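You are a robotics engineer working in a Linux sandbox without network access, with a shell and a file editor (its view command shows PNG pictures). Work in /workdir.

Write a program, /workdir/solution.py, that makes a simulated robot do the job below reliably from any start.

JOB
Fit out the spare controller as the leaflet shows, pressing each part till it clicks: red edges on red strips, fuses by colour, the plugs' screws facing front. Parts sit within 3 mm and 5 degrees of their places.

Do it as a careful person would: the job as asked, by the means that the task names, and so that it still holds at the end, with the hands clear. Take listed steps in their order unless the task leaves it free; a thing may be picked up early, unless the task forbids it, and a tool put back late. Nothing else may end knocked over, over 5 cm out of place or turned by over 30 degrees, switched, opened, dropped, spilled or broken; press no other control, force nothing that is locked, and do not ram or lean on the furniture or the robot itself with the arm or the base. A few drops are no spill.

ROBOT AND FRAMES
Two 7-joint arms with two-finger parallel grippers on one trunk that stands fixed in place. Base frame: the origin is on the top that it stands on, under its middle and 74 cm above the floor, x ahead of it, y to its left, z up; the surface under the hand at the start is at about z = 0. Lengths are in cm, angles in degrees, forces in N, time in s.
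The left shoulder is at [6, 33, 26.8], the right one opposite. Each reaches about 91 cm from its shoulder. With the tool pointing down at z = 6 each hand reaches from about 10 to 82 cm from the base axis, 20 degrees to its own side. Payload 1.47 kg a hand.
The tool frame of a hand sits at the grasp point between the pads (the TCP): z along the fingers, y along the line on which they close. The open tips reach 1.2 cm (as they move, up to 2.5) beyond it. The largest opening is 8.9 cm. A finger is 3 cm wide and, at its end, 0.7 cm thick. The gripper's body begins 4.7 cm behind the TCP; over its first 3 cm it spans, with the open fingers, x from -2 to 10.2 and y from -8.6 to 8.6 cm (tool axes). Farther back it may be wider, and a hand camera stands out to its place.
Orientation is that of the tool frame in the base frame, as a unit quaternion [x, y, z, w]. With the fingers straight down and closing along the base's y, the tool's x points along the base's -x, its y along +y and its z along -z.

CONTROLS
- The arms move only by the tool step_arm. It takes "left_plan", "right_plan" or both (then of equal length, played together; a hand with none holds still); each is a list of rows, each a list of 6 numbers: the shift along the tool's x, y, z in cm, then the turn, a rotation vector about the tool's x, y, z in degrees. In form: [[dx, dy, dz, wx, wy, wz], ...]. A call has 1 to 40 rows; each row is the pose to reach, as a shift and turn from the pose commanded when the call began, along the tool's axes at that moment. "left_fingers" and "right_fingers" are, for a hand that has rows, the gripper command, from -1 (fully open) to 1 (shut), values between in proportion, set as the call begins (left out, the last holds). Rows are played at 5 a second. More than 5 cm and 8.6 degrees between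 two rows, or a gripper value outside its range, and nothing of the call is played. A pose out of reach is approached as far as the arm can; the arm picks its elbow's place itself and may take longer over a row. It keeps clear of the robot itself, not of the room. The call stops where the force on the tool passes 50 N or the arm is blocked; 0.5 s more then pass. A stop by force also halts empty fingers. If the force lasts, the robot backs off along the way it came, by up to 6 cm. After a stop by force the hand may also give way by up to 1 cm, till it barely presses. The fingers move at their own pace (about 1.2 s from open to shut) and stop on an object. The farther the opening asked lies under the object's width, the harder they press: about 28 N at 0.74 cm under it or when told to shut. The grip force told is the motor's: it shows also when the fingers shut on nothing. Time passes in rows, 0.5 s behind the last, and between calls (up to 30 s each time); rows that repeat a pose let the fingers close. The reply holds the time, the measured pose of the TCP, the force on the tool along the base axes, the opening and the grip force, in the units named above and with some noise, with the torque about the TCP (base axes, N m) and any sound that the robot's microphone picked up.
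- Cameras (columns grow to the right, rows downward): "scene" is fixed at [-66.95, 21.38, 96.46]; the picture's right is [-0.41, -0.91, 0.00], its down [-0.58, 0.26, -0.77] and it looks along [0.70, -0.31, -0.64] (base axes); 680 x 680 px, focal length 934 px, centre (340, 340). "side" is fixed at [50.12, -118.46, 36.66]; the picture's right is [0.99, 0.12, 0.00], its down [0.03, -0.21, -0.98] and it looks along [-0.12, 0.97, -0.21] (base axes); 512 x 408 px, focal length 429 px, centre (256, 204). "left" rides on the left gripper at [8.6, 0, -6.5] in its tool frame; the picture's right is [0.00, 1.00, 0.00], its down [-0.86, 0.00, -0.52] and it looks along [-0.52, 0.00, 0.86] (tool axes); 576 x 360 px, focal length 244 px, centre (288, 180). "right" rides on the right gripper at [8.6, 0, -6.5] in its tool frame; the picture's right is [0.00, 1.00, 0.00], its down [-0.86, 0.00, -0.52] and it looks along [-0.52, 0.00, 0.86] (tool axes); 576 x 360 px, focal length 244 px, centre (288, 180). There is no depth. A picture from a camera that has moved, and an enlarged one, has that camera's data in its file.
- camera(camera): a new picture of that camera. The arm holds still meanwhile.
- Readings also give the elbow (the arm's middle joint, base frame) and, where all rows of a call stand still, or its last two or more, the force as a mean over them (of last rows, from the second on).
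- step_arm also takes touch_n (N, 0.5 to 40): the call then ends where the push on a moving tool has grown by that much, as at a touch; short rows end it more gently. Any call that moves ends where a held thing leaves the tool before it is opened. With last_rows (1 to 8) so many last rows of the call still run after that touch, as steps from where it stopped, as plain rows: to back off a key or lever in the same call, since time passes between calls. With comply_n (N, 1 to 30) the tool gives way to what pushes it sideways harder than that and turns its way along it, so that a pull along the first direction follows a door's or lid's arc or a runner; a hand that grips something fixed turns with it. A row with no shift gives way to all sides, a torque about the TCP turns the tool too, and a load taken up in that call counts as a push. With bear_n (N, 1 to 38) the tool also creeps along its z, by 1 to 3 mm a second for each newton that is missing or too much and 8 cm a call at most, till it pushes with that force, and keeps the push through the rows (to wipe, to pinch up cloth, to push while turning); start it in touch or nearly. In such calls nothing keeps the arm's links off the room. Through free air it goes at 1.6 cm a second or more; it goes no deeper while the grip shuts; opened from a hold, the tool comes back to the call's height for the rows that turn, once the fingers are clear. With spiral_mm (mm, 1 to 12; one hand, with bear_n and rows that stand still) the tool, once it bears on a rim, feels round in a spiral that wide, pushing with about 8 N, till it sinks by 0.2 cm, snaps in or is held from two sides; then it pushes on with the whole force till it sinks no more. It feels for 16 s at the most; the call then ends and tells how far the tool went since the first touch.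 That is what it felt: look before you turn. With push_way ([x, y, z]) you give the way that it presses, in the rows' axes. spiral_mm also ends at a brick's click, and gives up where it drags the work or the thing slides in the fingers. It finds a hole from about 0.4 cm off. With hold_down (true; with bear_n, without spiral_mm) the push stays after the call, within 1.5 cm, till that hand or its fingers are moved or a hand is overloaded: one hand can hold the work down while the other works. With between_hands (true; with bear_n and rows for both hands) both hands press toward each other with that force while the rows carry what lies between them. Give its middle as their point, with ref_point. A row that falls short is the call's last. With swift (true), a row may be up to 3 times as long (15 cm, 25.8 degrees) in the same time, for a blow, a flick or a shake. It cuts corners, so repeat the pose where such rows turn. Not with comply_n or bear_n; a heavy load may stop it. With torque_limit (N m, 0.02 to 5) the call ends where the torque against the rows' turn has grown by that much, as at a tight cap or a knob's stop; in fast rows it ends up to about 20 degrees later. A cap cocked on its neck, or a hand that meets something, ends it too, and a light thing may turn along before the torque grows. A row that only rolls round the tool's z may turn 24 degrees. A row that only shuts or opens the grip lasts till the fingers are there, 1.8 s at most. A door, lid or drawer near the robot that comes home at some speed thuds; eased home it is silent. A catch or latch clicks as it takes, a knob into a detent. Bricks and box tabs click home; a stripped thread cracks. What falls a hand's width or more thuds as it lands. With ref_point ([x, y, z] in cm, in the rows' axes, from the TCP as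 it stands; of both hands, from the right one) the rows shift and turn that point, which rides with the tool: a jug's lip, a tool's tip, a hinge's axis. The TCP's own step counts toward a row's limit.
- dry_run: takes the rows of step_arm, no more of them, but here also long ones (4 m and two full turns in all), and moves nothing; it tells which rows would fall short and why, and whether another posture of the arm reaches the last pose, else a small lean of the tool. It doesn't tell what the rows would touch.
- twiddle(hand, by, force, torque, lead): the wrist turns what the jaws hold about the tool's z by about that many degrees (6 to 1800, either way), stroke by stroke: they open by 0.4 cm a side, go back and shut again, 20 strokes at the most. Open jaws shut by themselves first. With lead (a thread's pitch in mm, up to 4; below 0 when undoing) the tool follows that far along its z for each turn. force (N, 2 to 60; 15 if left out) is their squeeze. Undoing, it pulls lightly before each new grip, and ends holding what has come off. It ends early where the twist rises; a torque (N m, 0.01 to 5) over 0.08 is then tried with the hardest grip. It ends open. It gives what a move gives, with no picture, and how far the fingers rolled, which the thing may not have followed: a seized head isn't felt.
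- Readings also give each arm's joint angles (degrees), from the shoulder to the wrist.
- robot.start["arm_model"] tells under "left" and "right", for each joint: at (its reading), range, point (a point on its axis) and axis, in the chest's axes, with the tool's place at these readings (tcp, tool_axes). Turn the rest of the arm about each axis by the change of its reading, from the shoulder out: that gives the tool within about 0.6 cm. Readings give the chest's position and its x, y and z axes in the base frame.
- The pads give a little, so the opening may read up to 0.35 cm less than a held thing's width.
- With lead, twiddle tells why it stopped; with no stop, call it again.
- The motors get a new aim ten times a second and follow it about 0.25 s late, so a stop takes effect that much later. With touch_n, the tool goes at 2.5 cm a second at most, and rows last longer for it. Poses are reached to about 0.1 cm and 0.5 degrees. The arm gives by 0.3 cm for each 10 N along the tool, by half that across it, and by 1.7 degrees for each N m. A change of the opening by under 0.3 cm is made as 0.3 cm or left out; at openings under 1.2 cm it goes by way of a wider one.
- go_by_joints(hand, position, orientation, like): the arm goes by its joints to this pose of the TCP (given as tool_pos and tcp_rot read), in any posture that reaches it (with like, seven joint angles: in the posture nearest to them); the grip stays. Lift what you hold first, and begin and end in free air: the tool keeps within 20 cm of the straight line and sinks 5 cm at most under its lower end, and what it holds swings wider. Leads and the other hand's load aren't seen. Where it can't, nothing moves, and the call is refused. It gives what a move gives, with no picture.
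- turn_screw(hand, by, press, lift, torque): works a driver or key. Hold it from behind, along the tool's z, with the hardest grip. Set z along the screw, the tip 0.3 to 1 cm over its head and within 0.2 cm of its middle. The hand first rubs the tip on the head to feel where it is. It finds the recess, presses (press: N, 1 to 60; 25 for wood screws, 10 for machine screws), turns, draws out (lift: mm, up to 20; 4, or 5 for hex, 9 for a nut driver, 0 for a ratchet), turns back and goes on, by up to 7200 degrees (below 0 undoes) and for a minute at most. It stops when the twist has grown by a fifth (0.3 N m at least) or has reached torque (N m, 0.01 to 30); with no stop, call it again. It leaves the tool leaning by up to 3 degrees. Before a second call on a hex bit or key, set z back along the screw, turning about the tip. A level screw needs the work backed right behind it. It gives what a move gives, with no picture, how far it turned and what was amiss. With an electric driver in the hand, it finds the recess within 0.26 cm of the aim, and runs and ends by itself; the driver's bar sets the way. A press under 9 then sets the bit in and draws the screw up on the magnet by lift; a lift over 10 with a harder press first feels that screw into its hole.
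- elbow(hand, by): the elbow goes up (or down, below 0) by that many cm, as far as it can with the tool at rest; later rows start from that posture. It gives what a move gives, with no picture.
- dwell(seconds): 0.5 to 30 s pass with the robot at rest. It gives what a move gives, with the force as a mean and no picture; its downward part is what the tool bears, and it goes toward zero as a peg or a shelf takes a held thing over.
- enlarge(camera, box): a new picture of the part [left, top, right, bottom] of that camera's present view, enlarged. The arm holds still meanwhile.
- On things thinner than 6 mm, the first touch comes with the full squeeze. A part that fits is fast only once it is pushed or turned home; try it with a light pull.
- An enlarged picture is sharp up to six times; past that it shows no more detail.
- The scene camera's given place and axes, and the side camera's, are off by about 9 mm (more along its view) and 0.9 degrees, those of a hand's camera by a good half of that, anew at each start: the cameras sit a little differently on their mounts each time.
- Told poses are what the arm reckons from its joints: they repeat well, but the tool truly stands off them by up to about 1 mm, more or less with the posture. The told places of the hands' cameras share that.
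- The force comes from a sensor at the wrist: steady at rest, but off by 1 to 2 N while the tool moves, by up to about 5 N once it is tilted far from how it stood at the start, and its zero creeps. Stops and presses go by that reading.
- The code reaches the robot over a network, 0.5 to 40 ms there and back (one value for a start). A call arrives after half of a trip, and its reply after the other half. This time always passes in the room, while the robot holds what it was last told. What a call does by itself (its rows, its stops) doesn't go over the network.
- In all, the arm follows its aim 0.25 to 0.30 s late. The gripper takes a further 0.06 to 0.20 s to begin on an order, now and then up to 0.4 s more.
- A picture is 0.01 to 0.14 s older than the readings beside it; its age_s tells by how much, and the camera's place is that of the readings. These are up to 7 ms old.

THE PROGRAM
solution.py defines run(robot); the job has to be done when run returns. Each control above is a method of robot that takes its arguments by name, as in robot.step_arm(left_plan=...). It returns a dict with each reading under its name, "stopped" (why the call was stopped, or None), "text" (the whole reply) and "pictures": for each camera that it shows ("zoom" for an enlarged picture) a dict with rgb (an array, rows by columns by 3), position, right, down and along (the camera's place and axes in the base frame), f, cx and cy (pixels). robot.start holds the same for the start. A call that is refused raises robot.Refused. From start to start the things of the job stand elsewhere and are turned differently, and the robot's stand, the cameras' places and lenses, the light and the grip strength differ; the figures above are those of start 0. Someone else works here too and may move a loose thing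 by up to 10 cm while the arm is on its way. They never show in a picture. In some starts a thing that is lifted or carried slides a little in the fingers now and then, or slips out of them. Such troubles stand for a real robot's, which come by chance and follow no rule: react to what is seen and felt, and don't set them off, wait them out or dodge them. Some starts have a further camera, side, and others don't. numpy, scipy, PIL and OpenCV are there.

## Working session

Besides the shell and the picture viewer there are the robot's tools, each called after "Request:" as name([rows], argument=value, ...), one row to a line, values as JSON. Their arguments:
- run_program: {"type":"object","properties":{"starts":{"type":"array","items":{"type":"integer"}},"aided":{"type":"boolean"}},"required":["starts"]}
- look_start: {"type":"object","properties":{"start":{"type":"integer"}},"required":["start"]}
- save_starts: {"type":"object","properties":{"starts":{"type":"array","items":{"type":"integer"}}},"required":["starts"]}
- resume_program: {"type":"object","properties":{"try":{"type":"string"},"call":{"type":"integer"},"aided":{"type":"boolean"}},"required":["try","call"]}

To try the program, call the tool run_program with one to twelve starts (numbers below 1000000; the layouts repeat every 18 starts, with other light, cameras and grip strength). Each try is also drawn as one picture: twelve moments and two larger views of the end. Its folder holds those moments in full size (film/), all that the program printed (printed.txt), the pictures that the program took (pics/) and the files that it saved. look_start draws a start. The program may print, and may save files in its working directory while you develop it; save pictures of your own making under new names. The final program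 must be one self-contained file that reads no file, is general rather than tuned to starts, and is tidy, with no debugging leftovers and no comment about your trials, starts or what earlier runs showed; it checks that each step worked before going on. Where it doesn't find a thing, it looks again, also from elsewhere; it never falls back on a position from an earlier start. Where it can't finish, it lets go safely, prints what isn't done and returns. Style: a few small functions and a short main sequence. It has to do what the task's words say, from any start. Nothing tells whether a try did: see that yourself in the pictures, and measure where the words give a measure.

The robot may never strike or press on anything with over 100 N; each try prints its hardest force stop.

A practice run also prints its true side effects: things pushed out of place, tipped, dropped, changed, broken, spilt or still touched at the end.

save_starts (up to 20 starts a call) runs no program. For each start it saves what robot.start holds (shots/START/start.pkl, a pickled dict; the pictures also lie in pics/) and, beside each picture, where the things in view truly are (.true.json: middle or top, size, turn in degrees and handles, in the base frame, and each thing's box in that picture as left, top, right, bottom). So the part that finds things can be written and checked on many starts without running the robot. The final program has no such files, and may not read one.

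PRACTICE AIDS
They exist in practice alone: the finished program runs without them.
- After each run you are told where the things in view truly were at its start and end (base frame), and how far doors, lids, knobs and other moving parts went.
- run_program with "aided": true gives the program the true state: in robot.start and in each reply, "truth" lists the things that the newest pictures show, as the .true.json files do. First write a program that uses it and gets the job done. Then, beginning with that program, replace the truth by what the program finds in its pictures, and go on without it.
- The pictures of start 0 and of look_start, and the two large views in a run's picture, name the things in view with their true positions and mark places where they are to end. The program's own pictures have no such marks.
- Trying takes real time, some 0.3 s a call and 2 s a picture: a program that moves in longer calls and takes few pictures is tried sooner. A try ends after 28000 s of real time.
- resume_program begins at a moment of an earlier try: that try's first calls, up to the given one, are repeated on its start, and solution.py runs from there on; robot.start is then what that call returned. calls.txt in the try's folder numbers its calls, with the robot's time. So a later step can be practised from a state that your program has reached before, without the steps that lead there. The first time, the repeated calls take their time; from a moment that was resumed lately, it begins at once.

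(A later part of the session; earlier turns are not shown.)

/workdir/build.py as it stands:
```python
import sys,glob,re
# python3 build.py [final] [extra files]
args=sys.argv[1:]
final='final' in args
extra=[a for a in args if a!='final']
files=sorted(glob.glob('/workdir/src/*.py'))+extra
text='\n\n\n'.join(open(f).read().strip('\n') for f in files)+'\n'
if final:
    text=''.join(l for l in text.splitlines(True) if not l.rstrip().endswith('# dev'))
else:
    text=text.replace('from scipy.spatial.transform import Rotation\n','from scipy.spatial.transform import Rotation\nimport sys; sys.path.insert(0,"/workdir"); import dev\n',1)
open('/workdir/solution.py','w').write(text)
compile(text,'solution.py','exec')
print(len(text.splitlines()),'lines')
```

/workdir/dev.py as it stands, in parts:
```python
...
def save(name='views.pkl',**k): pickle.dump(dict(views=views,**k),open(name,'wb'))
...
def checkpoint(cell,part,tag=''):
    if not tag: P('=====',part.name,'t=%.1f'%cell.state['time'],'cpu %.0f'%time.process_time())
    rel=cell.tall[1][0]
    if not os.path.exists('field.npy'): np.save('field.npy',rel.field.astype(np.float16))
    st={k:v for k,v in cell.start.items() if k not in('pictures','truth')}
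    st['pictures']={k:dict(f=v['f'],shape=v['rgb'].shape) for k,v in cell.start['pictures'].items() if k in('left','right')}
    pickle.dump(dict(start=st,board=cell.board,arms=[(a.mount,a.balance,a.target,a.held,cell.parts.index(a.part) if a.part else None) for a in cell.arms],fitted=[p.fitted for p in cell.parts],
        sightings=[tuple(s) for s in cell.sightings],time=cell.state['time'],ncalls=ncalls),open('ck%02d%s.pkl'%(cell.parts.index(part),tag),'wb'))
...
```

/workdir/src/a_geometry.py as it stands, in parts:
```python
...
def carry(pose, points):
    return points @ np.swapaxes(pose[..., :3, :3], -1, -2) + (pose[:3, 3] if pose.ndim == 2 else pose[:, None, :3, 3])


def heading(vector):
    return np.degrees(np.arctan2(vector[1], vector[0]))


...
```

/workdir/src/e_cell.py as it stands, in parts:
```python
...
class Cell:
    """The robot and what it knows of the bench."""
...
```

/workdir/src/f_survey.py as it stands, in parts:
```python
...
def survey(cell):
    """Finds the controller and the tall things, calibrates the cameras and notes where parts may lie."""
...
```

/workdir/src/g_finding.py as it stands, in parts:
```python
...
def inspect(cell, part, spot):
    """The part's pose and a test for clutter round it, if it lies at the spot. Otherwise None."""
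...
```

```bash
cd /workdir; cat > exp/e8.py <<'E'
def run(robot):
    from truths import TR
    seen={tuple(t['centre']) for t in robot.start['truth']['things']} if isinstance(robot.start['truth'],dict) else {tuple(t['centre']) for t in robot.start['truth']}
    s=max(TR,key=lambda k:sum(tuple(t['centre']) in seen for t in TR[k]))
    cell = Cell(robot)
    names={'stepper driver':0,'processor board':5,'relay':6,'red fuse':7,'yellow fuse':8,'small terminal plug':9,'medium terminal plug':10,'large terminal plug':11,'fan bridge':12,'fan':13}
    try:
        survey(cell)
        dev.checkpoint(cell, cell.parts[0])
        sight=list(cell.sightings)
        for t in sorted((t for t in TR[s] if t['name'] in names),key=lambda t:heading(t['centre'])):
            part=cell.parts[names[t['name']]];c=np.array(t['centre'])
            near=[x for x in sight if x.colour==part.colour and norm((x.place-c)[:2])<3]
            spot=min(near,key=lambda x:abs(np.log(x.area/part.area))).place if near else np.r_[c[:2],1]
            n=len(dev.views)
            found=inspect(cell,part,spot)
            for r in dev.views[n:]: r['true']=t
            dev.P('PART',t['name'],t['centre'],t['tilt'],'sightings',len(near),'found',None if not found else (carry(found[0],part.model.middle)-c).round(1))
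    except Trouble as e:
        print(e)
    finally:
        dev.save(board=cell.board)
E
python3 build.py exp/e8.py
```

```text
1468 lines
```

Request:
run_program(starts=[1,3,4,5,6,7,8,9], aided=true)

```text
start 1: the program ran to its end; ended at 143 s after 135 calls; force stops 0; side effects: none; picture: runs/033_start1/film.png
truly, at the start (base frame, cm): stepper driver middle [46.1, -13.1, 0.7], turned -71.0 degrees; stepper driver middle [45.3, 15.1, 0.7], turned -48.0 degrees; stepper driver middle [36.6, 12.2, 0.7], turned -99.0 degrees; stepper driver middle [17.3, -12.1, 0.7], turned -55.0 degrees; stepper driver middle [35.2, 7.0, 0.7], turned -11.0 degrees; processor board middle [24.3, 9.2, 0.7], turned -134.0 degrees; relay middle [39.7, -16.8, 0.9], turned -10.0 degrees; red fuse middle [38.5, -57.3, 0.2], turned 4.0 degrees; yellow fuse middle [25.5, -38.9, 0.2], turned -42.0 degrees; small terminal plug middle [33.0, -33.5, 0.7], turned -148.0 degrees; medium terminal plug middle [27.9, -26.4, 0.7], turned 28.0 degrees; large terminal plug middle [23.2, -29.0, 1.1], turned -90.0 degrees; fan bridge middle [40.2, -31.3, 2.2], turned -85.0 degrees; fan middle [22.1, -48.5, 0.8], turned 104.0 degrees; controller leaflet middle [60.8, -8.0, 13.3], turned -95.0 degrees; fuse holder middle [30.5, -44.5, 0.6], turned -90.0 degrees
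truly, at the end (base frame, cm): stepper driver middle [46.1, -13.1, 0.7], turned -71.0 degrees; stepper driver middle [45.3, 15.1, 0.7], turned -48.0 degrees; stepper driver middle [36.6, 12.2, 0.7], turned -99.0 degrees; stepper driver middle [17.3, -12.1, 0.7], turned -55.0 degrees; stepper driver middle [35.2, 7.0, 0.7], turned -11.0 degrees; processor board middle [24.3, 9.2, 0.7], turned -134.0 degrees; relay middle [39.7, -16.8, 0.9], turned -10.0 degrees; red fuse middle [38.5, -57.3, 0.2], turned 4.0 degrees; yellow fuse middle [25.5, -38.9, 0.2], turned -42.0 degrees; small terminal plug middle [33.0, -33.5, 0.7], turned -148.0 degrees; medium terminal plug middle [27.9, -26.4, 0.7], turned 28.0 degrees; large terminal plug middle [23.2, -29.0, 1.1], turned -90.0 degrees; fan bridge middle [40.2, -31.3, 2.2], turned -85.0 degrees; fan middle [22.1, -48.5, 0.8], turned 104.0 degrees; whale rib middle [19.5, 46.7, 5.1], turned 0.0 degrees; whale rib middle [12.0, 46.0, 3.5], turned 0.0 degrees

start 3: the program ran to its end; ended at 130 s after 126 calls; force stops 0; side effects: none; picture: runs/033_start3/film.png
truly, at the start (base frame, cm): stepper driver middle [25.8, -26.0, 0.7], turned 83.0 degrees; stepper driver middle [18.6, -2.3, 0.7], turned 110.0 degrees; stepper driver middle [29.5, -12.6, 0.7], turned -62.0 degrees; stepper driver middle [50.9, -29.9, 0.7], turned 169.0 degrees; stepper driver middle [46.9, -19.7, 0.7], turned -154.0 degrees; processor board middle [36.8, -8.0, 0.7], turned -94.0 degrees; relay middle [26.6, -4.2, 0.9], turned -134.0 degrees; red fuse middle [57.1, -55.7, 1.4], turned -18.0 degrees; yellow fuse middle [52.0, -44.0, 0.2], turned -88.0 degrees; small terminal plug middle [43.0, -44.9, 1.1],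 turned -22.0 degrees; medium terminal plug middle [33.0, -38.4, 0.7], turned -144.0 degrees; large terminal plug middle [50.6, -15.8, 0.7], turned -73.0 degrees; fan bridge middle [76.0, -28.4, 2.2], turned -54.0 degrees; fan middle [57.7, -37.3, 0.8], turned 128.0 degrees; controller leaflet middle [55.2, 2.0, 13.3], turned -50.0 degrees; fuse holder middle [55.2, -55.1, 0.6], turned -18.0 degrees
truly, at the end (base frame, cm): stepper driver middle [25.8, -26.0, 0.7], turned 83.0 degrees; stepper driver middle [18.6, -2.3, 0.7], turned 110.0 degrees; stepper driver middle [29.5, -12.6, 0.7], turned -62.0 degrees; stepper driver middle [50.9, -29.9, 0.7], turned 169.0 degrees; stepper driver middle [46.9, -19.7, 0.7], turned -154.0 degrees; processor board middle [36.8, -8.0, 0.7], turned -94.0 degrees; relay middle [26.6, -4.2, 0.9], turned -134.0 degrees; red fuse middle [57.1, -55.7, 1.4], turned -18.0 degrees; yellow fuse middle [52.0, -44.0, 0.2], turned -88.0 degrees; small terminal plug middle [43.0, -44.9, 1.1], turned -22.0 degrees; medium terminal plug middle [33.0, -38.4, 0.7], turned -144.0 degrees; large terminal plug middle [50.6, -15.8, 0.7], turned -73.0 degrees; fan bridge middle [76.0, -28.4, 2.2], turned -54.0 degrees; fan middle [57.7, -37.3, 0.8], turned 128.0 degrees; controller leaflet middle [55.2, 2.0, 13.3], turned -50.0 degrees; whale rib middle [-12.2, 11.5, 5.1], turned 45.0 degrees

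start 4: the program ran to its end; ended at 138 s after 129 calls; force stops 0; side effects: none; picture: runs/033_start4/film.png
truly, at the start (base frame, cm): stepper driver middle [46.0, -17.2, 0.7], turned -6.0 degrees; stepper driver middle [22.1, -28.4, 0.7], turned 136.0 degrees; stepper driver middle [31.3, 22.8, 0.7], turned -65.0 degrees; stepper driver middle [34.7, -4.1, 0.7], turned -78.0 degrees; stepper driver middle [6.7, -20.4, 0.7], turned 134.0 degrees; processor board middle [40.7, -9.8, 0.7], turned 159.0 degrees; relay middle [14.0, 0.4, 0.9], turned -118.0 degrees; red fuse middle [50.4, -48.2, 0.2], turned -42.0 degrees; yellow fuse middle [47.2, -26.3, 0.2], turned 135.0 degrees; small terminal plug middle [45.1, -24.8, 1.1], turned -60.0 degrees; medium terminal plug middle [40.0, -29.4, 0.7], turned 29.0 degrees; large terminal plug middle [51.5, -22.9, 0.7], turned 54.0 degrees; fan bridge middle [38.8, -40.8, 2.2], turned -65.0 degrees; fan middle [66.2, -28.0, 0.8], turned 65.0 degrees; controller leaflet middle [49.0, 3.0, 13.3], turned -43.0 degrees; fuse holder middle [53.0, -38.2, 0.6], turned -45.0 degrees
truly, at the end (base frame, cm): stepper driver middle [46.0, -17.2, 0.7], turned -6.0 degrees; stepper driver middle [22.1, -28.4, 0.7], turned 136.0 degrees; stepper driver middle [31.3, 22.8, 0.7], turned -65.0 degrees; stepper driver middle [34.7, -4.1, 0.7], turned -78.0 degrees; stepper driver middle [6.7, -20.4, 0.7], turned 134.0 degrees; processor board middle [40.7, -9.8, 0.7], turned 159.0 degrees; relay middle [14.0, 0.4, 0.9], turned -118.0 degrees; red fuse middle [50.4, -48.2, 0.2], turned -42.0 degrees; yellow fuse middle [47.2, -26.3, 0.2], turned 135.0 degrees; small terminal plug middle [45.1, -24.8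, 1.1], turned -60.0 degrees; medium terminal plug middle [40.0, -29.4, 0.7], turned 29.0 degrees; large terminal plug middle [51.5, -22.9, 0.7], turned 54.0 degrees; fan bridge middle [38.8, -40.8, 2.2], turned -65.0 degrees; fan middle [66.2, -28.0, 0.8], turned 65.0 degrees; controller leaflet middle [49.0, 3.0, 13.3], turned -43.0 degrees

start 5: the program ran to its end; ended at 144 s after 136 calls; force stops 0; side effects: none; picture: runs/033_start5/film.png
truly, at the start (base frame, cm): stepper driver middle [30.3, 8.8, 0.7], turned 111.0 degrees; stepper driver middle [30.4, 1.4, 0.7], turned -35.0 degrees; stepper driver middle [24.7, 25.7, 0.7], turned 80.0 degrees; stepper driver middle [46.5, 18.0, 0.7], turned -19.0 degrees; stepper driver middle [27.3, 19.7, 0.7], turned 171.0 degrees; processor board middle [39.5, 28.7, 0.7], turned -144.0 degrees; relay middle [32.4, 13.9, 0.9], turned -31.0 degrees; red fuse middle [29.7, -46.1, 1.4], turned -79.0 degrees; yellow fuse middle [28.9, -42.2, 1.4], turned -79.0 degrees; small terminal plug middle [17.5, -28.4, 1.1], turned -98.0 degrees; medium terminal plug middle [17.2, -14.3, 1.1], turned -73.0 degrees; large terminal plug middle [32.9, -27.9, 1.1], turned -99.0 degrees; fan bridge middle [52.3, -42.4, 2.2], turned 133.0 degrees; fan middle [36.7, -51.2, 0.8], turned 121.0 degrees; controller leaflet middle [53.6, -9.3, 13.3], turned -90.0 degrees; fuse holder middle [29.3, -44.1, 0.6], turned -79.0 degrees
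truly, at the end (base frame, cm): stepper driver middle [30.3, 8.8, 0.7], turned 111.0 degrees; stepper driver middle [30.4, 1.4, 0.7], turned -35.0 degrees; stepper driver middle [24.7, 25.7, 0.7], turned 80.0 degrees; stepper driver middle [46.5, 18.0, 0.7], turned -19.0 degrees; stepper driver middle [27.3, 19.7, 0.7], turned 171.0 degrees; processor board middle [39.5, 28.7, 0.7], turned -144.0 degrees; relay middle [32.4, 13.9, 0.9], turned -31.0 degrees; red fuse middle [29.7, -46.1, 1.4], turned -79.0 degrees; yellow fuse middle [28.9, -42.2, 1.4], turned -79.0 degrees; small terminal plug middle [17.5, -28.4, 1.1], turned -98.0 degrees; medium terminal plug middle [17.2, -14.3, 1.1], turned -73.0 degrees; large terminal plug middle [32.9, -27.9, 1.1], turned -99.0 degrees; fan bridge middle [52.3, -42.4, 2.2], turned 133.0 degrees; fan middle [36.7, -51.2, 0.8], turned 121.0 degrees; whale rib middle [19.5, 46.7, 5.1], turned 0.0 degrees; whale rib middle [12.0, 46.0, 3.5], turned 0.0 degrees

start 6: the program ran to its end; ended at 144 s after 132 calls; force stops 0; side effects: none; picture: runs/033_start6/film.png
truly, at the start (base frame, cm): stepper driver middle [18.6, -13.4, 0.7], turned -145.0 degrees; stepper driver middle [3.9, 15.9, 0.7], turned -121.0 degrees; stepper driver middle [16.8, -0.9, 0.7], turned -7.0 degrees; stepper driver middle [34.8, -31.4, 0.7], turned 175.0 degrees; stepper driver middle [50.4, -15.4, 0.7], turned -155.0 degrees; processor board middle [6.0, 6.4, 0.7], turned -153.0 degrees; relay middle [24.7, 18.3, 0.9], turned -135.0 degrees; red fuse middle [46.8, -48.2, 1.4], turned -75.0 degrees; yellow fuse middle [47.2, -30.1, 0.2], turned -19.0 degrees; small terminal plug middle [50.5, -28.2, 1.1], turned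 -72.0 degrees; medium terminal plug middle [44.3, -25.1, 1.1], turned -10.0 degrees; large terminal plug middle [42.8, -34.8, 1.1], turned -55.0 degrees; fan bridge middle [67.6, -16.9, 2.2], turned -131.0 degrees; fan middle [63.0, -38.7, 0.8], turned 84.0 degrees; controller leaflet middle [51.2, 4.7, 13.3], turned -42.0 degrees; fuse holder middle [46.2, -46.3, 0.6], turned -75.0 degrees
truly, at the end (base frame, cm): stepper driver middle [18.6, -13.4, 0.7], turned -145.0 degrees; stepper driver middle [3.9, 15.9, 0.7], turned -121.0 degrees; stepper driver middle [16.8, -0.9, 0.7], turned -7.0 degrees; stepper driver middle [34.8, -31.4, 0.7], turned 175.0 degrees; stepper driver middle [50.4, -15.4, 0.7], turned -155.0 degrees; processor board middle [6.0, 6.4, 0.7], turned -153.0 degrees; relay middle [24.7, 18.3, 0.9], turned -135.0 degrees; red fuse middle [46.8, -48.2, 1.4], turned -75.0 degrees; yellow fuse middle [47.2, -30.1, 0.2], turned -19.0 degrees; small terminal plug middle [50.5, -28.2, 1.1], turned -72.0 degrees; medium terminal plug middle [44.3, -25.1, 1.1], turned -10.0 degrees; large terminal plug middle [42.8, -34.8, 1.1], turned -55.0 degrees; fan bridge middle [67.6, -16.9, 2.2], turned -131.0 degrees; fan middle [63.0, -38.7, 0.8], turned 84.0 degrees; whale rib middle [-19.2, 18.5, 5.1], turned 45.0 degrees; slotted rack middle [-27.9, 16.6, 1.0], turned -45.0 degrees

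start 7: the program ran to its end; ended at 153 s after 138 calls; force stops 0; side effects: none; picture: runs/033_start7/film.png
truly, at the start (base frame, cm): stepper driver middle [21.7, 25.0, 0.7], turned 123.0 degrees; stepper driver middle [26.7, -2.5, 0.7], turned 117.0 degrees; stepper driver middle [8.3, 21.6, 0.7], turned -66.0 degrees; stepper driver middle [8.5, 8.9, 0.7], turned 144.0 degrees; stepper driver middle [28.3, -22.0, 0.7], turned -167.0 degrees; processor board middle [24.9, 29.7, 0.7], turned 178.0 degrees; relay middle [31.6, 10.5, 0.9], turned -124.0 degrees; red fuse middle [19.8, -39.8, 0.2], turned -82.0 degrees; yellow fuse middle [20.7, -32.1, 1.4], turned -113.0 degrees; small terminal plug middle [27.8, -12.3, 1.1], turned -105.0 degrees; medium terminal plug middle [21.9, -19.3, 0.7], turned 62.0 degrees; large terminal plug middle [13.4, -18.2, 1.1], turned -73.0 degrees; fan bridge middle [42.4, -35.3, 2.2], turned 174.0 degrees; fan middle [30.8, -47.0, 0.8], turned -136.0 degrees; controller leaflet middle [49.0, -2.8, 13.3], turned -92.0 degrees; fuse holder middle [19.9, -33.9, 0.6], turned -113.0 degrees
truly, at the end (base frame, cm): stepper driver middle [21.7, 25.0, 0.7], turned 123.0 degrees; stepper driver middle [26.7, -2.5, 0.7], turned 117.0 degrees; stepper driver middle [8.3, 21.6, 0.7], turned -66.0 degrees; stepper driver middle [8.5, 8.9, 0.7], turned 144.0 degrees; stepper driver middle [28.3, -22.0, 0.7], turned -167.0 degrees; processor board middle [24.9, 29.7, 0.7], turned 178.0 degrees; relay middle [31.6, 10.5, 0.9], turned -124.0 degrees; red fuse middle [19.8, -39.8, 0.2], turned -82.0 degrees; yellow fuse middle [20.7, -32.1, 1.4], turned -113.0 degrees; small terminal plug middle [27.8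, -12.3, 1.1], turned -105.0 degrees; medium terminal plug middle [21.9, -19.3, 0.7], turned 62.0 degrees; large terminal plug middle [13.4, -18.2, 1.1], turned -73.0 degrees; fan bridge middle [42.4, -35.3, 2.2], turned 174.0 degrees; fan middle [30.8, -47.0, 0.8], turned -136.0 degrees; controller leaflet middle [49.0, -2.8, 13.3], turned -92.0 degrees; whale rib middle [9.5, 56.7, 5.1], turned 0.0 degrees

start 8: the program ran to its end; ended at 137 s after 130 calls; force stops 0; side effects: none; picture: runs/033_start8/film.png
truly, at the start (base frame, cm): stepper driver middle [31.0, 14.4, 0.7], turned -90.0 degrees; stepper driver middle [31.7, 5.8, 0.7], turned -146.0 degrees; stepper driver middle [41.3, -7.4, 0.7], turned -157.0 degrees; stepper driver middle [42.2, 16.6, 0.7], turned -115.0 degrees; stepper driver middle [42.9, 28.6, 0.7], turned -49.0 degrees; processor board middle [38.5, 4.7, 0.7], turned 4.0 degrees; relay middle [34.2, 21.1, 0.9], turned -105.0 degrees; red fuse middle [18.8, -49.4, 0.2], turned 16.0 degrees; yellow fuse middle [42.1, -31.8, 0.2], turned 78.0 degrees; small terminal plug middle [34.5, -28.9, 1.1], turned -101.0 degrees; medium terminal plug middle [39.4, -25.4, 1.1], turned -116.0 degrees; large terminal plug middle [42.2, -14.8, 0.7], turned -107.0 degrees; fan bridge middle [28.1, -18.0, 2.2], turned 174.0 degrees; fan middle [14.3, -24.1, 0.8], turned 20.0 degrees; controller leaflet middle [57.4, -13.0, 13.3], turned -90.0 degrees; fuse holder middle [30.5, -44.5, 0.6], turned -90.0 degrees
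truly, at the end (base frame, cm): stepper driver middle [31.0, 14.4, 0.7], turned -90.0 degrees; stepper driver middle [31.7, 5.8, 0.7], turned -146.0 degrees; stepper driver middle [41.3, -7.4, 0.7], turned -157.0 degrees; stepper driver middle [42.2, 16.6, 0.7], turned -115.0 degrees; stepper driver middle [42.9, 28.6, 0.7], turned -49.0 degrees; processor board middle [38.5, 4.7, 0.7], turned 4.0 degrees; relay middle [34.2, 21.1, 0.9], turned -105.0 degrees; red fuse middle [18.8, -49.4, 0.2], turned 16.0 degrees; yellow fuse middle [42.1, -31.8, 0.2], turned 78.0 degrees; small terminal plug middle [34.5, -28.9, 1.1], turned -101.0 degrees; medium terminal plug middle [39.4, -25.4, 1.1], turned -116.0 degrees; large terminal plug middle [42.2, -14.8, 0.7], turned -107.0 degrees; fan bridge middle [28.1, -18.0, 2.2], turned 174.0 degrees; fan middle [14.3, -24.1, 0.8], turned 20.0 degrees; whale rib middle [19.5, 46.7, 5.1], turned 0.0 degrees; tail fluke middle [28.8, 53.5, 1.7], turned 0.0 degrees

start 9: the program ran to its end; ended at 141 s after 135 calls; force stops 0; side effects: none; picture: runs/033_start9/film.png
truly, at the start (base frame, cm): stepper driver middle [24.0, 27.7, 0.7], turned 140.0 degrees; stepper driver middle [19.8, -8.4, 0.7], turned 150.0 degrees; stepper driver middle [32.6, 3.3, 0.7], turned 109.0 degrees; stepper driver middle [37.4, 5.8, 0.7], turned -81.0 degrees; stepper driver middle [16.2, 3.5, 0.7], turned -169.0 degrees; processor board middle [41.0, 12.5, 0.7], turned 17.0 degrees; relay middle [41.2, 0.3, 0.9], turned -106.0 degrees; red fuse middle [43.3, -57.9, 0.2], turned -128.0 degrees; yellow fuse middle [23.6, -32.0, 1.4], turned -116.0 degrees; small terminal plug middle [32.6, -37.6, 1.1], turned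 -94.0 degrees; medium terminal plug middle [18.8, -16.9, 1.1], turned -77.0 degrees; large terminal plug middle [38.8, -25.7, 0.7], turned -121.0 degrees; fan bridge middle [39.8, -40.4, 2.2], turned 99.0 degrees; fan middle [14.7, -41.2, 0.8], turned -33.0 degrees; controller leaflet middle [58.0, -19.0, 13.3], turned -97.0 degrees; fuse holder middle [22.8, -33.8, 0.6], turned -116.0 degrees
truly, at the end (base frame, cm): stepper driver middle [24.0, 27.7, 0.7], turned 140.0 degrees; stepper driver middle [19.8, -8.4, 0.7], turned 150.0 degrees; stepper driver middle [32.6, 3.3, 0.7], turned 109.0 degrees; stepper driver middle [37.4, 5.8, 0.7], turned -81.0 degrees; stepper driver middle [16.2, 3.5, 0.7], turned -169.0 degrees; processor board middle [41.0, 12.5, 0.7], turned 17.0 degrees; relay middle [41.2, 0.3, 0.9], turned -106.0 degrees; red fuse middle [43.3, -57.9, 0.2], turned -128.0 degrees; yellow fuse middle [23.6, -32.0, 1.4], turned -116.0 degrees; small terminal plug middle [32.6, -37.6, 1.1], turned -94.0 degrees; medium terminal plug middle [18.8, -16.9, 1.1], turned -77.0 degrees; large terminal plug middle [38.8, -25.7, 0.7], turned -121.0 degrees; fan bridge middle [39.8, -40.4, 2.2], turned 99.0 degrees; fan middle [14.7, -41.2, 0.8], turned -33.0 degrees; whale rib middle [19.5, 46.7, 5.1], turned 0.0 degrees; whale rib middle [12.0, 46.0, 3.5], turned 0.0 degrees
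```

```bash
cd /workdir; for d in runs/033_*; do echo "## $d"; grep -e PART -e FLIP -e BUMP -e lookout -e look_at -e '^calib.*way' $d/dbg.txt | grep -v 'sightings [1-9][0-9]* found \[ *-\?0\.[0-3]\? \+-\?0\.[0-3]\? \+-\?0\.[0-3]\? *\]' | cut -c1-200; cat $d/printed.txt; done
```

```text
## runs/033_start1
FLIP left [ 13.5 -22.1  -1.9 108.2  14.1  99.8 -87. ] [  40.014    3.872   -2.157   88.353   28.686   99.337 -110.076] [  29.     4.1    9.2   88.2   28.    99.3 -109.5]
## runs/033_start3
PART red fuse [57.1, -55.7, 1.4] 0 sightings 7 found None
PART yellow fuse [52.0, -44.0, 0.2] 87 sightings 9 found None
FLIP left [ 15.2 -48.   -0.2 128.1   0.1  99.9 -90. ] [  47.735    2.557   -1.432  130.388   30.613   57.24  -122.501] [  39.3    2.8    7.2  130.1   30.    57.4 -121.9]
## runs/033_start4
FLIP left [ 53.4 -13.3   0.2 131.8  11.1  58.6  87.8] [ 84.901   3.757  -0.247 129.503   7.515  40.179 139.487] [ 75.8   3.9   9.  129.4   6.8  40.2 140.2]
## runs/033_start5
FLIP left [ 13.6 -21.4  -1.6 106.8  14.  100.7 -86.9] [  39.353    4.722   -2.166   85.838   28.951  101.549 -110.735] [  28.9    5.2    9.3   85.5   28.1  101.3 -110.1]
FLIP left [47.8 18.2  2.5 86.5  5.9 77.  68.3] [ 27.3   -3.7    1.35 100.05   3.75  84.95  68.6 ] [ 35.7  -3.8  -6.5 100.1   3.1  84.8  69.2]
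PART red fuse [29.7, -46.1, 1.4] 0 sightings 7 found None
PART yellow fuse [28.9, -42.2, 1.4] 0 sightings 4 found None
FLIP left [ 60.3 -20.4   4.  152.  -31.   54.1 112.8] [ 34.576   0.651   1.376 130.519 -32.036  55.645 115.194] [ 43.3   0.7  -7.2 130.6 -31.9  55.7 115.1]
## runs/033_start6
PART red fuse [46.8, -48.2, 1.4] 0 sightings 5 found None
FLIP right [ 60.4   9.5   1.5 123.9  36.7  37.9 -85.2] [  74.347   -3.599   -1.438  135.763   29.127   59.25  -124.544] [  63.    -3.7    9.7  135.7   30.    59.7 -125.5]
FLIP right [  60.    -1.4    7.4  134.    30.9   60.  -117.6] [ 82.377   0.329  -0.813 134.179  37.679  41.621 -96.053] [ 66.3   0.4  15.2 134.   37.1  41.7 -95.5]
## runs/033_start7
FLIP left [  28.3   -9.4   -2.    99.2   14.8  117.7 -149.9] [ 59.829  -2.717   0.766 139.433  11.461  46.969  61.513] [ 49.9  -2.8  10.7 139.5  12.2  46.9  60.9]
FLIP left [ 13.8 -21.8  -1.8 106.8  13.8 100.8 -84.7] [  39.316    4.048   -2.178   86.189   28.919  101.164 -109.843] [  29.3    4.4    8.6   86.    28.2  101.1 -109.4]
PART yellow fuse [20.7, -32.1, 1.4] 0 sightings 5 found None
## runs/033_start8
FLIP left [ 14.2 -22.5  -2.2 108.4  14.2  99.8 -86.8] [  40.011    3.119   -2.232   88.798   29.212   99.845 -110.171] [  29.8    3.     8.5   89.    28.8   99.5 -109.8]
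PART fan bridge [28.1, -18.0, 2.2] 0 sightings 0 found None
## runs/033_start9
FLIP left [ 14.2 -22.4  -2.  108.4  14.1  99.5 -86.6] [  40.311    3.139   -2.228   88.897   29.311   99.261 -109.879] [  29.8    3.2    8.8   88.8   28.5   99.1 -109.3]
PART yellow fuse [23.6, -32.0, 1.4] 0 sightings 4 found None
FLIP left [  59.2   -1.4   -1.4  134.3   33.3   52.9 -113.7] [ 35.136  -2.766  -0.349 138.848  39.389  34.685 -86.127] [ 45.5  -2.7 -10.8 138.8  39.2  34.4 -85.8]
```

Request:
run_program(starts=[0,2,10,11,12,13,14,15,16,17], aided=true)

```text
start 0: the program ran to its end; ended at 143 s after 131 calls; force stops 0; side effects: none; picture: runs/034_start0/film.png
truly, at the start (base frame, cm): stepper driver middle [27.2, -33.1, 0.7], turned 84.0 degrees; stepper driver middle [43.8, -23.6, 0.7], turned 151.0 degrees; stepper driver middle [22.8, -1.5, 0.7], turned 107.0 degrees; stepper driver middle [20.5, -27.1, 0.7], turned -97.0 degrees; stepper driver middle [20.3, 20.1, 0.7], turned 130.0 degrees; processor board middle [37.1, -7.0, 0.7], turned 48.0 degrees; relay middle [10.3, 2.7, 0.9], turned 160.0 degrees; red fuse middle [53.1, -37.1, 1.4], turned -74.0 degrees; yellow fuse middle [52.0, -33.2, 1.4], turned -74.0 degrees; small terminal plug middle [44.6, -29.8, 0.7], turned 1.0 degrees; medium terminal plug middle [43.1, -13.9, 1.1], turned -44.0 degrees; large terminal plug middle [47.9, -26.6, 1.1], turned -54.0 degrees; fan bridge middle [72.6, -30.2, 2.2], turned -107.0 degrees; fan middle [41.0, -37.4, 0.8], turned -138.0 degrees; controller leaflet middle [56.4, -1.9, 13.3], turned -54.0 degrees; fuse holder middle [52.5, -35.1, 0.6], turned -74.0 degrees
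truly, at the end (base frame, cm): stepper driver middle [27.2, -33.1, 0.7], turned 84.0 degrees; stepper driver middle [43.8, -23.6, 0.7], turned 151.0 degrees; stepper driver middle [22.8, -1.5, 0.7], turned 107.0 degrees; stepper driver middle [20.5, -27.1, 0.7], turned -97.0 degrees; stepper driver middle [20.3, 20.1, 0.7], turned 130.0 degrees; processor board middle [37.1, -7.0, 0.7], turned 48.0 degrees; relay middle [10.3, 2.7, 0.9], turned 160.0 degrees; red fuse middle [53.1, -37.1, 1.4], turned -74.0 degrees; yellow fuse middle [52.0, -33.2, 1.4], turned -74.0 degrees; small terminal plug middle [44.6, -29.8, 0.7], turned 1.0 degrees; medium terminal plug middle [43.1, -13.9, 1.1], turned -44.0 degrees; large terminal plug middle [47.9, -26.6, 1.1], turned -54.0 degrees; fan bridge middle [72.6, -30.2, 2.2], turned -107.0 degrees; fan middle [41.0, -37.4, 0.8], turned -138.0 degrees; whale rib middle [-19.2, 18.5, 5.1], turned 45.0 degrees; controller leaflet middle [56.4, -1.9, 13.3], turned -54.0 degrees

start 2: the program ran to its end; ended at 166 s after 149 calls; force stops 0; side effects: none; picture: runs/034_start2/film.png
truly, at the start (base frame, cm): stepper driver middle [28.8, -2.8, 0.7], turned 42.0 degrees; stepper driver middle [25.4, 26.1, 0.7], turned 37.0 degrees; stepper driver middle [31.3, 1.9, 0.7], turned -27.0 degrees; stepper driver middle [1.8, -19.0, 0.7], turned -169.0 degrees; stepper driver middle [21.7, -21.1, 0.8], turned 16.0 degrees; processor board middle [43.1, -14.9, 0.7], turned -86.0 degrees; relay middle [17.6, -0.8, 0.9], turned -29.0 degrees; red fuse middle [52.3, -44.4, 0.2], turned 108.0 degrees; yellow fuse middle [56.0, -29.9, 1.4], turned -41.0 degrees; small terminal plug middle [48.1, -23.5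, 1.1], turned -66.0 degrees; medium terminal plug middle [37.2, -23.2, 0.7], turned -110.0 degrees; large terminal plug middle [32.9, -27.7, 1.1], turned -43.0 degrees; fan bridge middle [67.1, -16.7, 2.2], turned 118.0 degrees; fan middle [29.0, -42.8, 0.8], turned -40.0 degrees; controller leaflet middle [46.3, 8.1, 13.3], turned -43.0 degrees; fuse holder middle [57.5, -31.3, 0.6], turned -41.0 degrees
truly, at the end (base frame, cm): stepper driver middle [28.8, -2.8, 0.7], turned 42.0 degrees; stepper driver middle [25.4, 26.1, 0.7], turned 37.0 degrees; stepper driver middle [31.3, 1.9, 0.7], turned -27.0 degrees; stepper driver middle [1.8, -19.0, 0.7], turned -169.0 degrees; stepper driver middle [21.7, -21.1, 0.8], turned 16.0 degrees; processor board middle [43.1, -14.9, 0.7], turned -86.0 degrees; relay middle [17.6, -0.8, 0.9], turned -29.0 degrees; red fuse middle [52.3, -44.4, 0.2], turned 108.0 degrees; yellow fuse middle [56.0, -29.9, 1.4], turned -41.0 degrees; small terminal plug middle [48.1, -23.5, 1.1], turned -66.0 degrees; medium terminal plug middle [37.2, -23.2, 0.7], turned -110.0 degrees; large terminal plug middle [32.9, -27.7, 1.1], turned -43.0 degrees; fan bridge middle [67.1, -16.7, 2.2], turned 118.0 degrees; fan middle [29.0, -42.8, 0.8], turned -40.0 degrees; controller leaflet middle [46.3, 8.1, 13.3], turned -43.0 degrees

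start 10: the program ran to its end; ended at 139 s after 134 calls; force stops 0; side effects: none; picture: runs/034_start10/film.png
truly, at the start (base frame, cm): stepper driver middle [24.8, 20.3, 0.7], turned 163.0 degrees; stepper driver middle [35.1, 7.1, 0.7], turned 3.0 degrees; stepper driver middle [41.8, -16.3, 0.7], turned 178.0 degrees; stepper driver middle [9.7, -0.4, 0.7], turned 94.0 degrees; stepper driver middle [39.8, -9.8, 0.7], turned 107.0 degrees; processor board middle [44.4, 15.0, 0.7], turned 11.0 degrees; relay middle [44.5, 0.6, 0.9], turned 172.0 degrees; red fuse middle [37.6, -38.9, 0.2], turned -26.0 degrees; yellow fuse middle [20.9, -27.0, 0.2], turned -6.0 degrees; small terminal plug middle [37.1, -31.7, 1.1], turned -61.0 degrees; medium terminal plug middle [30.7, -28.0, 0.7], turned -46.0 degrees; large terminal plug middle [43.0, -27.7, 0.7], turned -135.0 degrees; fan bridge middle [47.9, -42.7, 2.2], turned 180.0 degrees; fan middle [14.9, -39.2, 0.8], turned 29.0 degrees; controller leaflet middle [61.4, -5.7, 13.3], turned -87.0 degrees; fuse holder middle [30.5, -44.5, 0.6], turned -90.0 degrees
truly, at the end (base frame, cm): stepper driver middle [24.8, 20.3, 0.7], turned 163.0 degrees; stepper driver middle [35.1, 7.1, 0.7], turned 3.0 degrees; stepper driver middle [41.8, -16.3, 0.7], turned 178.0 degrees; stepper driver middle [9.7, -0.4, 0.7], turned 94.0 degrees; stepper driver middle [39.8, -9.8, 0.7], turned 107.0 degrees; processor board middle [44.4, 15.0, 0.7], turned 11.0 degrees; relay middle [44.5, 0.6, 0.9], turned 172.0 degrees; red fuse middle [37.6, -38.9, 0.2], turned -26.0 degrees; yellow fuse middle [20.9, -27.0, 0.2], turned -6.0 degrees; small terminal plug middle [37.1, -31.7, 1.1], turned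 -61.0 degrees; medium terminal plug middle [30.7, -28.0, 0.7], turned -46.0 degrees; large terminal plug middle [43.0, -27.7, 0.7], turned -135.0 degrees; fan bridge middle [47.9, -42.7, 2.2], turned 180.0 degrees; fan middle [14.9, -39.2, 0.8], turned 29.0 degrees; whale rib middle [19.5, 46.7, 5.1], turned 0.0 degrees; whale rib middle [12.0, 46.0, 3.5], turned 0.0 degrees

start 11: the program ran to its end; ended at 156 s after 138 calls; force stops 0; side effects: none; picture: runs/034_start11/film.png
truly, at the start (base frame, cm): stepper driver middle [36.4, 21.5, 0.7], turned -20.0 degrees; stepper driver middle [40.5, -7.9, 0.7], turned -163.0 degrees; stepper driver middle [42.5, -19.1, 0.7], turned 3.0 degrees; stepper driver middle [16.8, -12.5, 0.7], turned -120.0 degrees; stepper driver middle [36.3, -28.3, 0.7], turned 9.0 degrees; processor board middle [18.3, 11.9, 0.7], turned -106.0 degrees; relay middle [33.9, 26.7, 0.9], turned -144.0 degrees; red fuse middle [37.2, -38.9, 0.2], turned -160.0 degrees; yellow fuse middle [26.9, -34.9, 0.2], turned -166.0 degrees; small terminal plug middle [19.4, -26.3, 1.1], turned -109.0 degrees; medium terminal plug middle [28.6, -28.2, 0.7], turned 12.0 degrees; large terminal plug middle [38.3, -18.8, 1.1], turned -90.0 degrees; fan bridge middle [46.8, -47.1, 2.2], turned -9.0 degrees; fan middle [12.9, -22.8, 0.8], turned -19.0 degrees; controller leaflet middle [57.8, -11.8, 13.3], turned -88.0 degrees; fuse holder middle [30.5, -44.5, 0.6], turned -90.0 degrees
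truly, at the end (base frame, cm): stepper driver middle [36.4, 21.5, 0.7], turned -20.0 degrees; stepper driver middle [40.5, -7.9, 0.7], turned -163.0 degrees; stepper driver middle [42.5, -19.1, 0.7], turned 3.0 degrees; stepper driver middle [16.8, -12.5, 0.7], turned -120.0 degrees; stepper driver middle [36.3, -28.3, 0.7], turned 9.0 degrees; processor board middle [18.3, 11.9, 0.7], turned -106.0 degrees; relay middle [33.9, 26.7, 0.9], turned -144.0 degrees; red fuse middle [37.2, -38.9, 0.2], turned -160.0 degrees; yellow fuse middle [26.9, -34.9, 0.2], turned -166.0 degrees; small terminal plug middle [19.4, -26.3, 1.1], turned -109.0 degrees; medium terminal plug middle [28.6, -28.2, 0.7], turned 12.0 degrees; large terminal plug middle [38.3, -18.8, 1.1], turned -90.0 degrees; fan bridge middle [46.8, -47.1, 2.2], turned -9.0 degrees; fan middle [12.9, -22.8, 0.8], turned -19.0 degrees; whale rib middle [19.5, 46.7, 5.1], turned 0.0 degrees; tail fluke middle [28.8, 53.5, 1.7], turned 0.0 degrees

start 12: the program ran to its end; ended at 137 s after 132 calls; force stops 0; side effects: none; picture: runs/034_start12/film.png
truly, at the start (base frame, cm): stepper driver middle [20.4, 8.7, 0.7], turned -162.0 degrees; stepper driver middle [26.0, 11.6, 0.7], turned 45.0 degrees; stepper driver middle [16.7, -20.0, 0.7], turned -112.0 degrees; stepper driver middle [16.6, -11.3, 0.7], turned 132.0 degrees; stepper driver middle [32.5, 9.5, 0.7], turned -79.0 degrees; processor board middle [36.0, -4.8, 0.7], turned -113.0 degrees; relay middle [39.4, -11.9, 0.9], turned 66.0 degrees; red fuse middle [50.4, -43.8, 1.4], turned -37.0 degrees; yellow fuse middle [38.4, -35.2, 0.2], turned -97.0 degrees; small terminal plug middle [53.7, -35.2, 0.7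], turned -112.0 degrees; medium terminal plug middle [40.3, -39.2, 1.1], turned -29.0 degrees; large terminal plug middle [50.4, -28.9, 1.1], turned -45.0 degrees; fan bridge middle [54.0, -24.3, 2.2], turned -37.0 degrees; fan middle [59.9, -41.7, 0.8], turned 142.0 degrees; controller leaflet middle [57.1, -3.5, 13.3], turned -49.0 degrees; fuse holder middle [48.8, -42.6, 0.6], turned -37.0 degrees
truly, at the end (base frame, cm): stepper driver middle [20.4, 8.7, 0.7], turned -162.0 degrees; stepper driver middle [26.0, 11.6, 0.7], turned 45.0 degrees; stepper driver middle [16.7, -20.0, 0.7], turned -112.0 degrees; stepper driver middle [16.6, -11.3, 0.7], turned 132.0 degrees; stepper driver middle [32.5, 9.5, 0.7], turned -79.0 degrees; processor board middle [36.0, -4.8, 0.7], turned -113.0 degrees; relay middle [39.4, -11.9, 0.9], turned 66.0 degrees; red fuse middle [50.4, -43.8, 1.4], turned -37.0 degrees; yellow fuse middle [38.4, -35.2, 0.2], turned -97.0 degrees; small terminal plug middle [53.7, -35.2, 0.7], turned -112.0 degrees; medium terminal plug middle [40.3, -39.2, 1.1], turned -29.0 degrees; large terminal plug middle [50.4, -28.9, 1.1], turned -45.0 degrees; fan bridge middle [54.0, -24.3, 2.2], turned -37.0 degrees; fan middle [59.9, -41.7, 0.8], turned 142.0 degrees; controller leaflet middle [57.1, -3.5, 13.3], turned -49.0 degrees; whale rib middle [-15.7, 15.0, 5.1], turned 45.0 degrees

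start 13: the program ran to its end; ended at 157 s after 141 calls; force stops 0; side effects: none; picture: runs/034_start13/film.png
truly, at the start (base frame, cm): stepper driver middle [46.6, -3.0, 0.7], turned -169.0 degrees; stepper driver middle [13.4, -14.2, 0.7], turned 20.0 degrees; stepper driver middle [32.3, 5.8, 0.7], turned 102.0 degrees; stepper driver middle [36.6, 15.9, 0.7], turned -102.0 degrees; stepper driver middle [38.8, 0.6, 0.7], turned -127.0 degrees; processor board middle [42.0, 22.3, 0.7], turned 110.0 degrees; relay middle [26.2, -1.9, 0.9], turned -104.0 degrees; red fuse middle [24.4, -54.9, 0.2], turned -56.0 degrees; yellow fuse middle [32.6, -42.8, 1.4], turned -86.0 degrees; small terminal plug middle [23.1, -32.3, 1.1], turned -116.0 degrees; medium terminal plug middle [20.3, -27.1, 1.1], turned -102.0 degrees; large terminal plug middle [43.0, -23.9, 1.1], turned -72.0 degrees; fan bridge middle [42.4, -38.5, 2.2], turned -101.0 degrees; fan middle [38.2, -56.8, 0.8], turned 176.0 degrees; controller leaflet middle [60.9, -14.4, 13.3], turned -93.0 degrees; fuse holder middle [32.7, -44.8, 0.6], turned -86.0 degrees
truly, at the end (base frame, cm): stepper driver middle [46.6, -3.0, 0.7], turned -169.0 degrees; stepper driver middle [13.4, -14.2, 0.7], turned 20.0 degrees; stepper driver middle [32.3, 5.8, 0.7], turned 102.0 degrees; stepper driver middle [36.6, 15.9, 0.7], turned -102.0 degrees; stepper driver middle [38.8, 0.6, 0.7], turned -127.0 degrees; processor board middle [42.0, 22.3, 0.7], turned 110.0 degrees; relay middle [26.2, -1.9, 0.9], turned -104.0 degrees; red fuse middle [24.4, -54.9, 0.2], turned -56.0 degrees; yellow fuse middle [32.6, -42.8, 1.4], turned -86.0 degrees; small terminal plug middle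 [23.1, -32.3, 1.1], turned -116.0 degrees; medium terminal plug middle [20.3, -27.1, 1.1], turned -102.0 degrees; large terminal plug middle [43.0, -23.9, 1.1], turned -72.0 degrees; fan bridge middle [42.4, -38.5, 2.2], turned -101.0 degrees; fan middle [38.2, -56.8, 0.8], turned 176.0 degrees; whale rib middle [19.5, 46.7, 5.1], turned 0.0 degrees; tail fluke middle [28.8, 53.5, 1.7], turned 0.0 degrees

start 14: the program ran to its end; ended at 140 s after 132 calls; force stops 0; side effects: none; picture: runs/034_start14/film.png
truly, at the start (base frame, cm): stepper driver middle [36.7, -1.1, 0.7], turned 48.0 degrees; stepper driver middle [20.2, 18.8, 0.7], turned -172.0 degrees; stepper driver middle [9.5, -3.5, 0.7], turned 39.0 degrees; stepper driver middle [45.0, -11.5, 0.7], turned 94.0 degrees; stepper driver middle [25.1, 3.1, 0.7], turned -125.0 degrees; processor board middle [15.3, 10.3, 0.7], turned -111.0 degrees; relay middle [26.5, 28.4, 0.9], turned -19.0 degrees; red fuse middle [42.2, -40.0, 0.2], turned 172.0 degrees; yellow fuse middle [42.1, -22.7, 0.2], turned -92.0 degrees; small terminal plug middle [19.6, -24.3, 1.1], turned -32.0 degrees; medium terminal plug middle [34.8, -18.9, 1.1], turned -19.0 degrees; large terminal plug middle [41.1, -14.6, 1.1], turned -11.0 degrees; fan bridge middle [55.5, -25.7, 2.2], turned 113.0 degrees; fan middle [29.8, -36.4, 0.8], turned 62.0 degrees; controller leaflet middle [48.9, 7.3, 13.3], turned -40.0 degrees; fuse holder middle [46.0, -31.1, 0.6], turned -45.0 degrees
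truly, at the end (base frame, cm): stepper driver middle [36.7, -1.1, 0.7], turned 48.0 degrees; stepper driver middle [20.2, 18.8, 0.7], turned -172.0 degrees; stepper driver middle [9.5, -3.5, 0.7], turned 39.0 degrees; stepper driver middle [45.0, -11.5, 0.7], turned 94.0 degrees; stepper driver middle [25.1, 3.1, 0.7], turned -125.0 degrees; processor board middle [15.3, 10.3, 0.7], turned -111.0 degrees; relay middle [26.5, 28.4, 0.9], turned -19.0 degrees; red fuse middle [42.2, -40.0, 0.2], turned 172.0 degrees; yellow fuse middle [42.1, -22.7, 0.2], turned -92.0 degrees; small terminal plug middle [19.6, -24.3, 1.1], turned -32.0 degrees; medium terminal plug middle [34.8, -18.9, 1.1], turned -19.0 degrees; large terminal plug middle [41.1, -14.6, 1.1], turned -11.0 degrees; fan bridge middle [55.5, -25.7, 2.2], turned 113.0 degrees; fan middle [29.8, -36.4, 0.8], turned 62.0 degrees; controller leaflet middle [48.9, 7.3, 13.3], turned -40.0 degrees; fuse holder middle [46.0, -31.1, 0.6], turned -45.0 degrees

start 15: the program ran to its end; ended at 157 s after 142 calls; force stops 0; side effects: none; picture: runs/034_start15/film.png
truly, at the start (base frame, cm): stepper driver middle [6.3, 8.2, 0.7], turned 130.0 degrees; stepper driver middle [25.9, 25.2, 0.7], turned 23.0 degrees; stepper driver middle [27.4, 6.8, 0.7], turned 36.0 degrees; stepper driver middle [29.9, 0.8, 0.7], turned 53.0 degrees; stepper driver middle [28.1, 17.5, 0.7], turned -69.0 degrees; processor board middle [28.3, 40.5, 0.7], turned -94.0 degrees; relay middle [38.2, 41.0, 0.9], turned 64.0 degrees; red fuse middle [20.8, -23.6, 0.2], turned -100.0 degrees; yellow fuse middle [21.2, -27.2, 1.4], turned -91.0 degrees; small terminal plug middle [10.1, -12.5, 1.1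], turned -65.0 degrees; medium terminal plug middle [29.6, -5.1, 1.1], turned -107.0 degrees; large terminal plug middle [31.8, -9.8, 1.1], turned -102.0 degrees; fan bridge middle [33.0, -26.9, 2.2], turned -20.0 degrees; fan middle [15.2, -26.0, 0.8], turned -171.0 degrees; controller leaflet middle [50.5, 9.6, 13.3], turned -89.0 degrees; fuse holder middle [21.2, -29.2, 0.6], turned -91.0 degrees
truly, at the end (base frame, cm): stepper driver middle [6.3, 8.2, 0.7], turned 130.0 degrees; stepper driver middle [25.9, 25.2, 0.7], turned 23.0 degrees; stepper driver middle [27.4, 6.8, 0.7], turned 36.0 degrees; stepper driver middle [29.9, 0.8, 0.7], turned 53.0 degrees; stepper driver middle [28.1, 17.5, 0.7], turned -69.0 degrees; processor board middle [28.3, 40.5, 0.7], turned -94.0 degrees; relay middle [38.2, 41.0, 0.9], turned 64.0 degrees; red fuse middle [20.8, -23.6, 0.2], turned -100.0 degrees; yellow fuse middle [21.2, -27.2, 1.4], turned -91.0 degrees; small terminal plug middle [10.1, -12.5, 1.1], turned -65.0 degrees; medium terminal plug middle [29.6, -5.1, 1.1], turned -107.0 degrees; large terminal plug middle [31.8, -9.8, 1.1], turned -102.0 degrees; fan bridge middle [33.0, -26.9, 2.2], turned -20.0 degrees; fan middle [15.2, -26.0, 0.8], turned -171.0 degrees; whale rib middle [9.5, 66.7, 5.1], turned 0.0 degrees; whale rib middle [2.0, 66.0, 3.5], turned 0.0 degrees

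start 16: the program ran to its end; ended at 145 s after 136 calls; force stops 0; side effects: none; picture: runs/034_start16/film.png
truly, at the start (base frame, cm): stepper driver middle [42.0, -7.8, 0.7], turned -56.0 degrees; stepper driver middle [42.6, 11.5, 0.7], turned -62.0 degrees; stepper driver middle [17.7, 3.7, 0.7], turned 110.0 degrees; stepper driver middle [35.6, 3.9, 0.7], turned 125.0 degrees; stepper driver middle [40.7, -12.7, 0.7], turned 43.0 degrees; processor board middle [49.2, 10.3, 0.7], turned 156.0 degrees; relay middle [31.9, 9.6, 0.9], turned -159.0 degrees; red fuse middle [30.0, -52.3, 0.2], turned 153.0 degrees; yellow fuse middle [21.0, -40.5, 1.4], turned -57.0 degrees; small terminal plug middle [29.7, -37.8, 1.1], turned -61.0 degrees; medium terminal plug middle [18.6, -17.3, 1.1], turned -69.0 degrees; large terminal plug middle [33.5, -29.1, 0.7], turned 91.0 degrees; fan bridge middle [41.6, -31.7, 2.2], turned -102.0 degrees; fan middle [38.3, -55.3, 0.8], turned -67.0 degrees; spacer middle [23.8, -69.5, 0.5], turned -90.0 degrees; belt idler middle [24.0, -63.5, 0.6], turned -90.0 degrees
truly, at the end (base frame, cm): stepper driver middle [42.0, -7.8, 0.7], turned -56.0 degrees; stepper driver middle [42.6, 11.5, 0.7], turned -62.0 degrees; stepper driver middle [17.7, 3.7, 0.7], turned 110.0 degrees; stepper driver middle [35.6, 3.9, 0.7], turned 125.0 degrees; stepper driver middle [40.7, -12.7, 0.7], turned 43.0 degrees; processor board middle [49.2, 10.3, 0.7], turned 156.0 degrees; relay middle [31.9, 9.6, 0.9], turned -159.0 degrees; red fuse middle [30.0, -52.3, 0.2], turned 153.0 degrees; yellow fuse middle [21.0, -40.5, 1.4], turned -57.0 degrees; small terminal plug middle [29.7, -37.8, 1.1], turned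 -61.0 degrees; medium terminal plug middle [18.6, -17.3, 1.1], turned -69.0 degrees; large terminal plug middle [33.5, -29.1, 0.7], turned 91.0 degrees; fan bridge middle [41.6, -31.7, 2.2], turned -102.0 degrees; fan middle [38.3, -55.3, 0.8], turned -67.0 degrees; whale rib middle [19.5, 46.7, 5.1], turned 0.0 degrees; fuse holder middle [22.1, -42.1, 0.6], turned -57.0 degrees

start 17: the program ran to its end; ended at 130 s after 130 calls; force stops 0; side effects: none; picture: runs/034_start17/film.png
truly, at the start (base frame, cm): stepper driver middle [40.3, -7.3, 0.7], turned 60.0 degrees; stepper driver middle [20.4, -10.4, 0.7], turned 116.0 degrees; stepper driver middle [29.7, 10.9, 0.7], turned -167.0 degrees; stepper driver middle [46.5, 12.3, 0.7], turned 94.0 degrees; stepper driver middle [37.0, 1.5, 0.7], turned -95.0 degrees; processor board middle [13.2, -1.9, 0.7], turned 81.0 degrees; relay middle [38.5, 12.5, 0.9], turned -11.0 degrees; red fuse middle [40.7, -51.7, 0.2], turned 88.0 degrees; yellow fuse middle [21.5, -37.3, 0.2], turned -168.0 degrees; small terminal plug middle [24.1, -29.9, 1.1], turned -94.0 degrees; medium terminal plug middle [33.6, -29.3, 1.1], turned -88.0 degrees; large terminal plug middle [43.2, -30.0, 1.1], turned -107.0 degrees; fan bridge middle [25.1, -56.7, 2.2], turned 4.0 degrees; fan middle [38.1, -43.9, 0.8], turned -121.0 degrees; controller leaflet middle [59.8, -15.2, 13.3], turned -90.0 degrees; fuse holder middle [30.5, -44.5, 0.6], turned -90.0 degrees
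truly, at the end (base frame, cm): stepper driver middle [40.3, -7.3, 0.7], turned 60.0 degrees; stepper driver middle [20.4, -10.4, 0.7], turned 116.0 degrees; stepper driver middle [29.7, 10.9, 0.7], turned -167.0 degrees; stepper driver middle [46.5, 12.3, 0.7], turned 94.0 degrees; stepper driver middle [37.0, 1.5, 0.7], turned -95.0 degrees; processor board middle [13.2, -1.9, 0.7], turned 81.0 degrees; relay middle [38.5, 12.5, 0.9], turned -11.0 degrees; red fuse middle [40.7, -51.7, 0.2], turned 88.0 degrees; yellow fuse middle [21.5, -37.3, 0.2], turned -168.0 degrees; small terminal plug middle [24.1, -29.9, 1.1], turned -94.0 degrees; medium terminal plug middle [33.6, -29.3, 1.1], turned -88.0 degrees; large terminal plug middle [43.2, -30.0, 1.1], turned -107.0 degrees; fan bridge middle [25.1, -56.7, 2.2], turned 4.0 degrees; fan middle [38.1, -43.9, 0.8], turned -121.0 degrees; whale rib middle [19.5, 46.7, 5.1], turned 0.0 degrees; whale rib middle [12.0, 46.0, 3.5], turned 0.0 degrees
```

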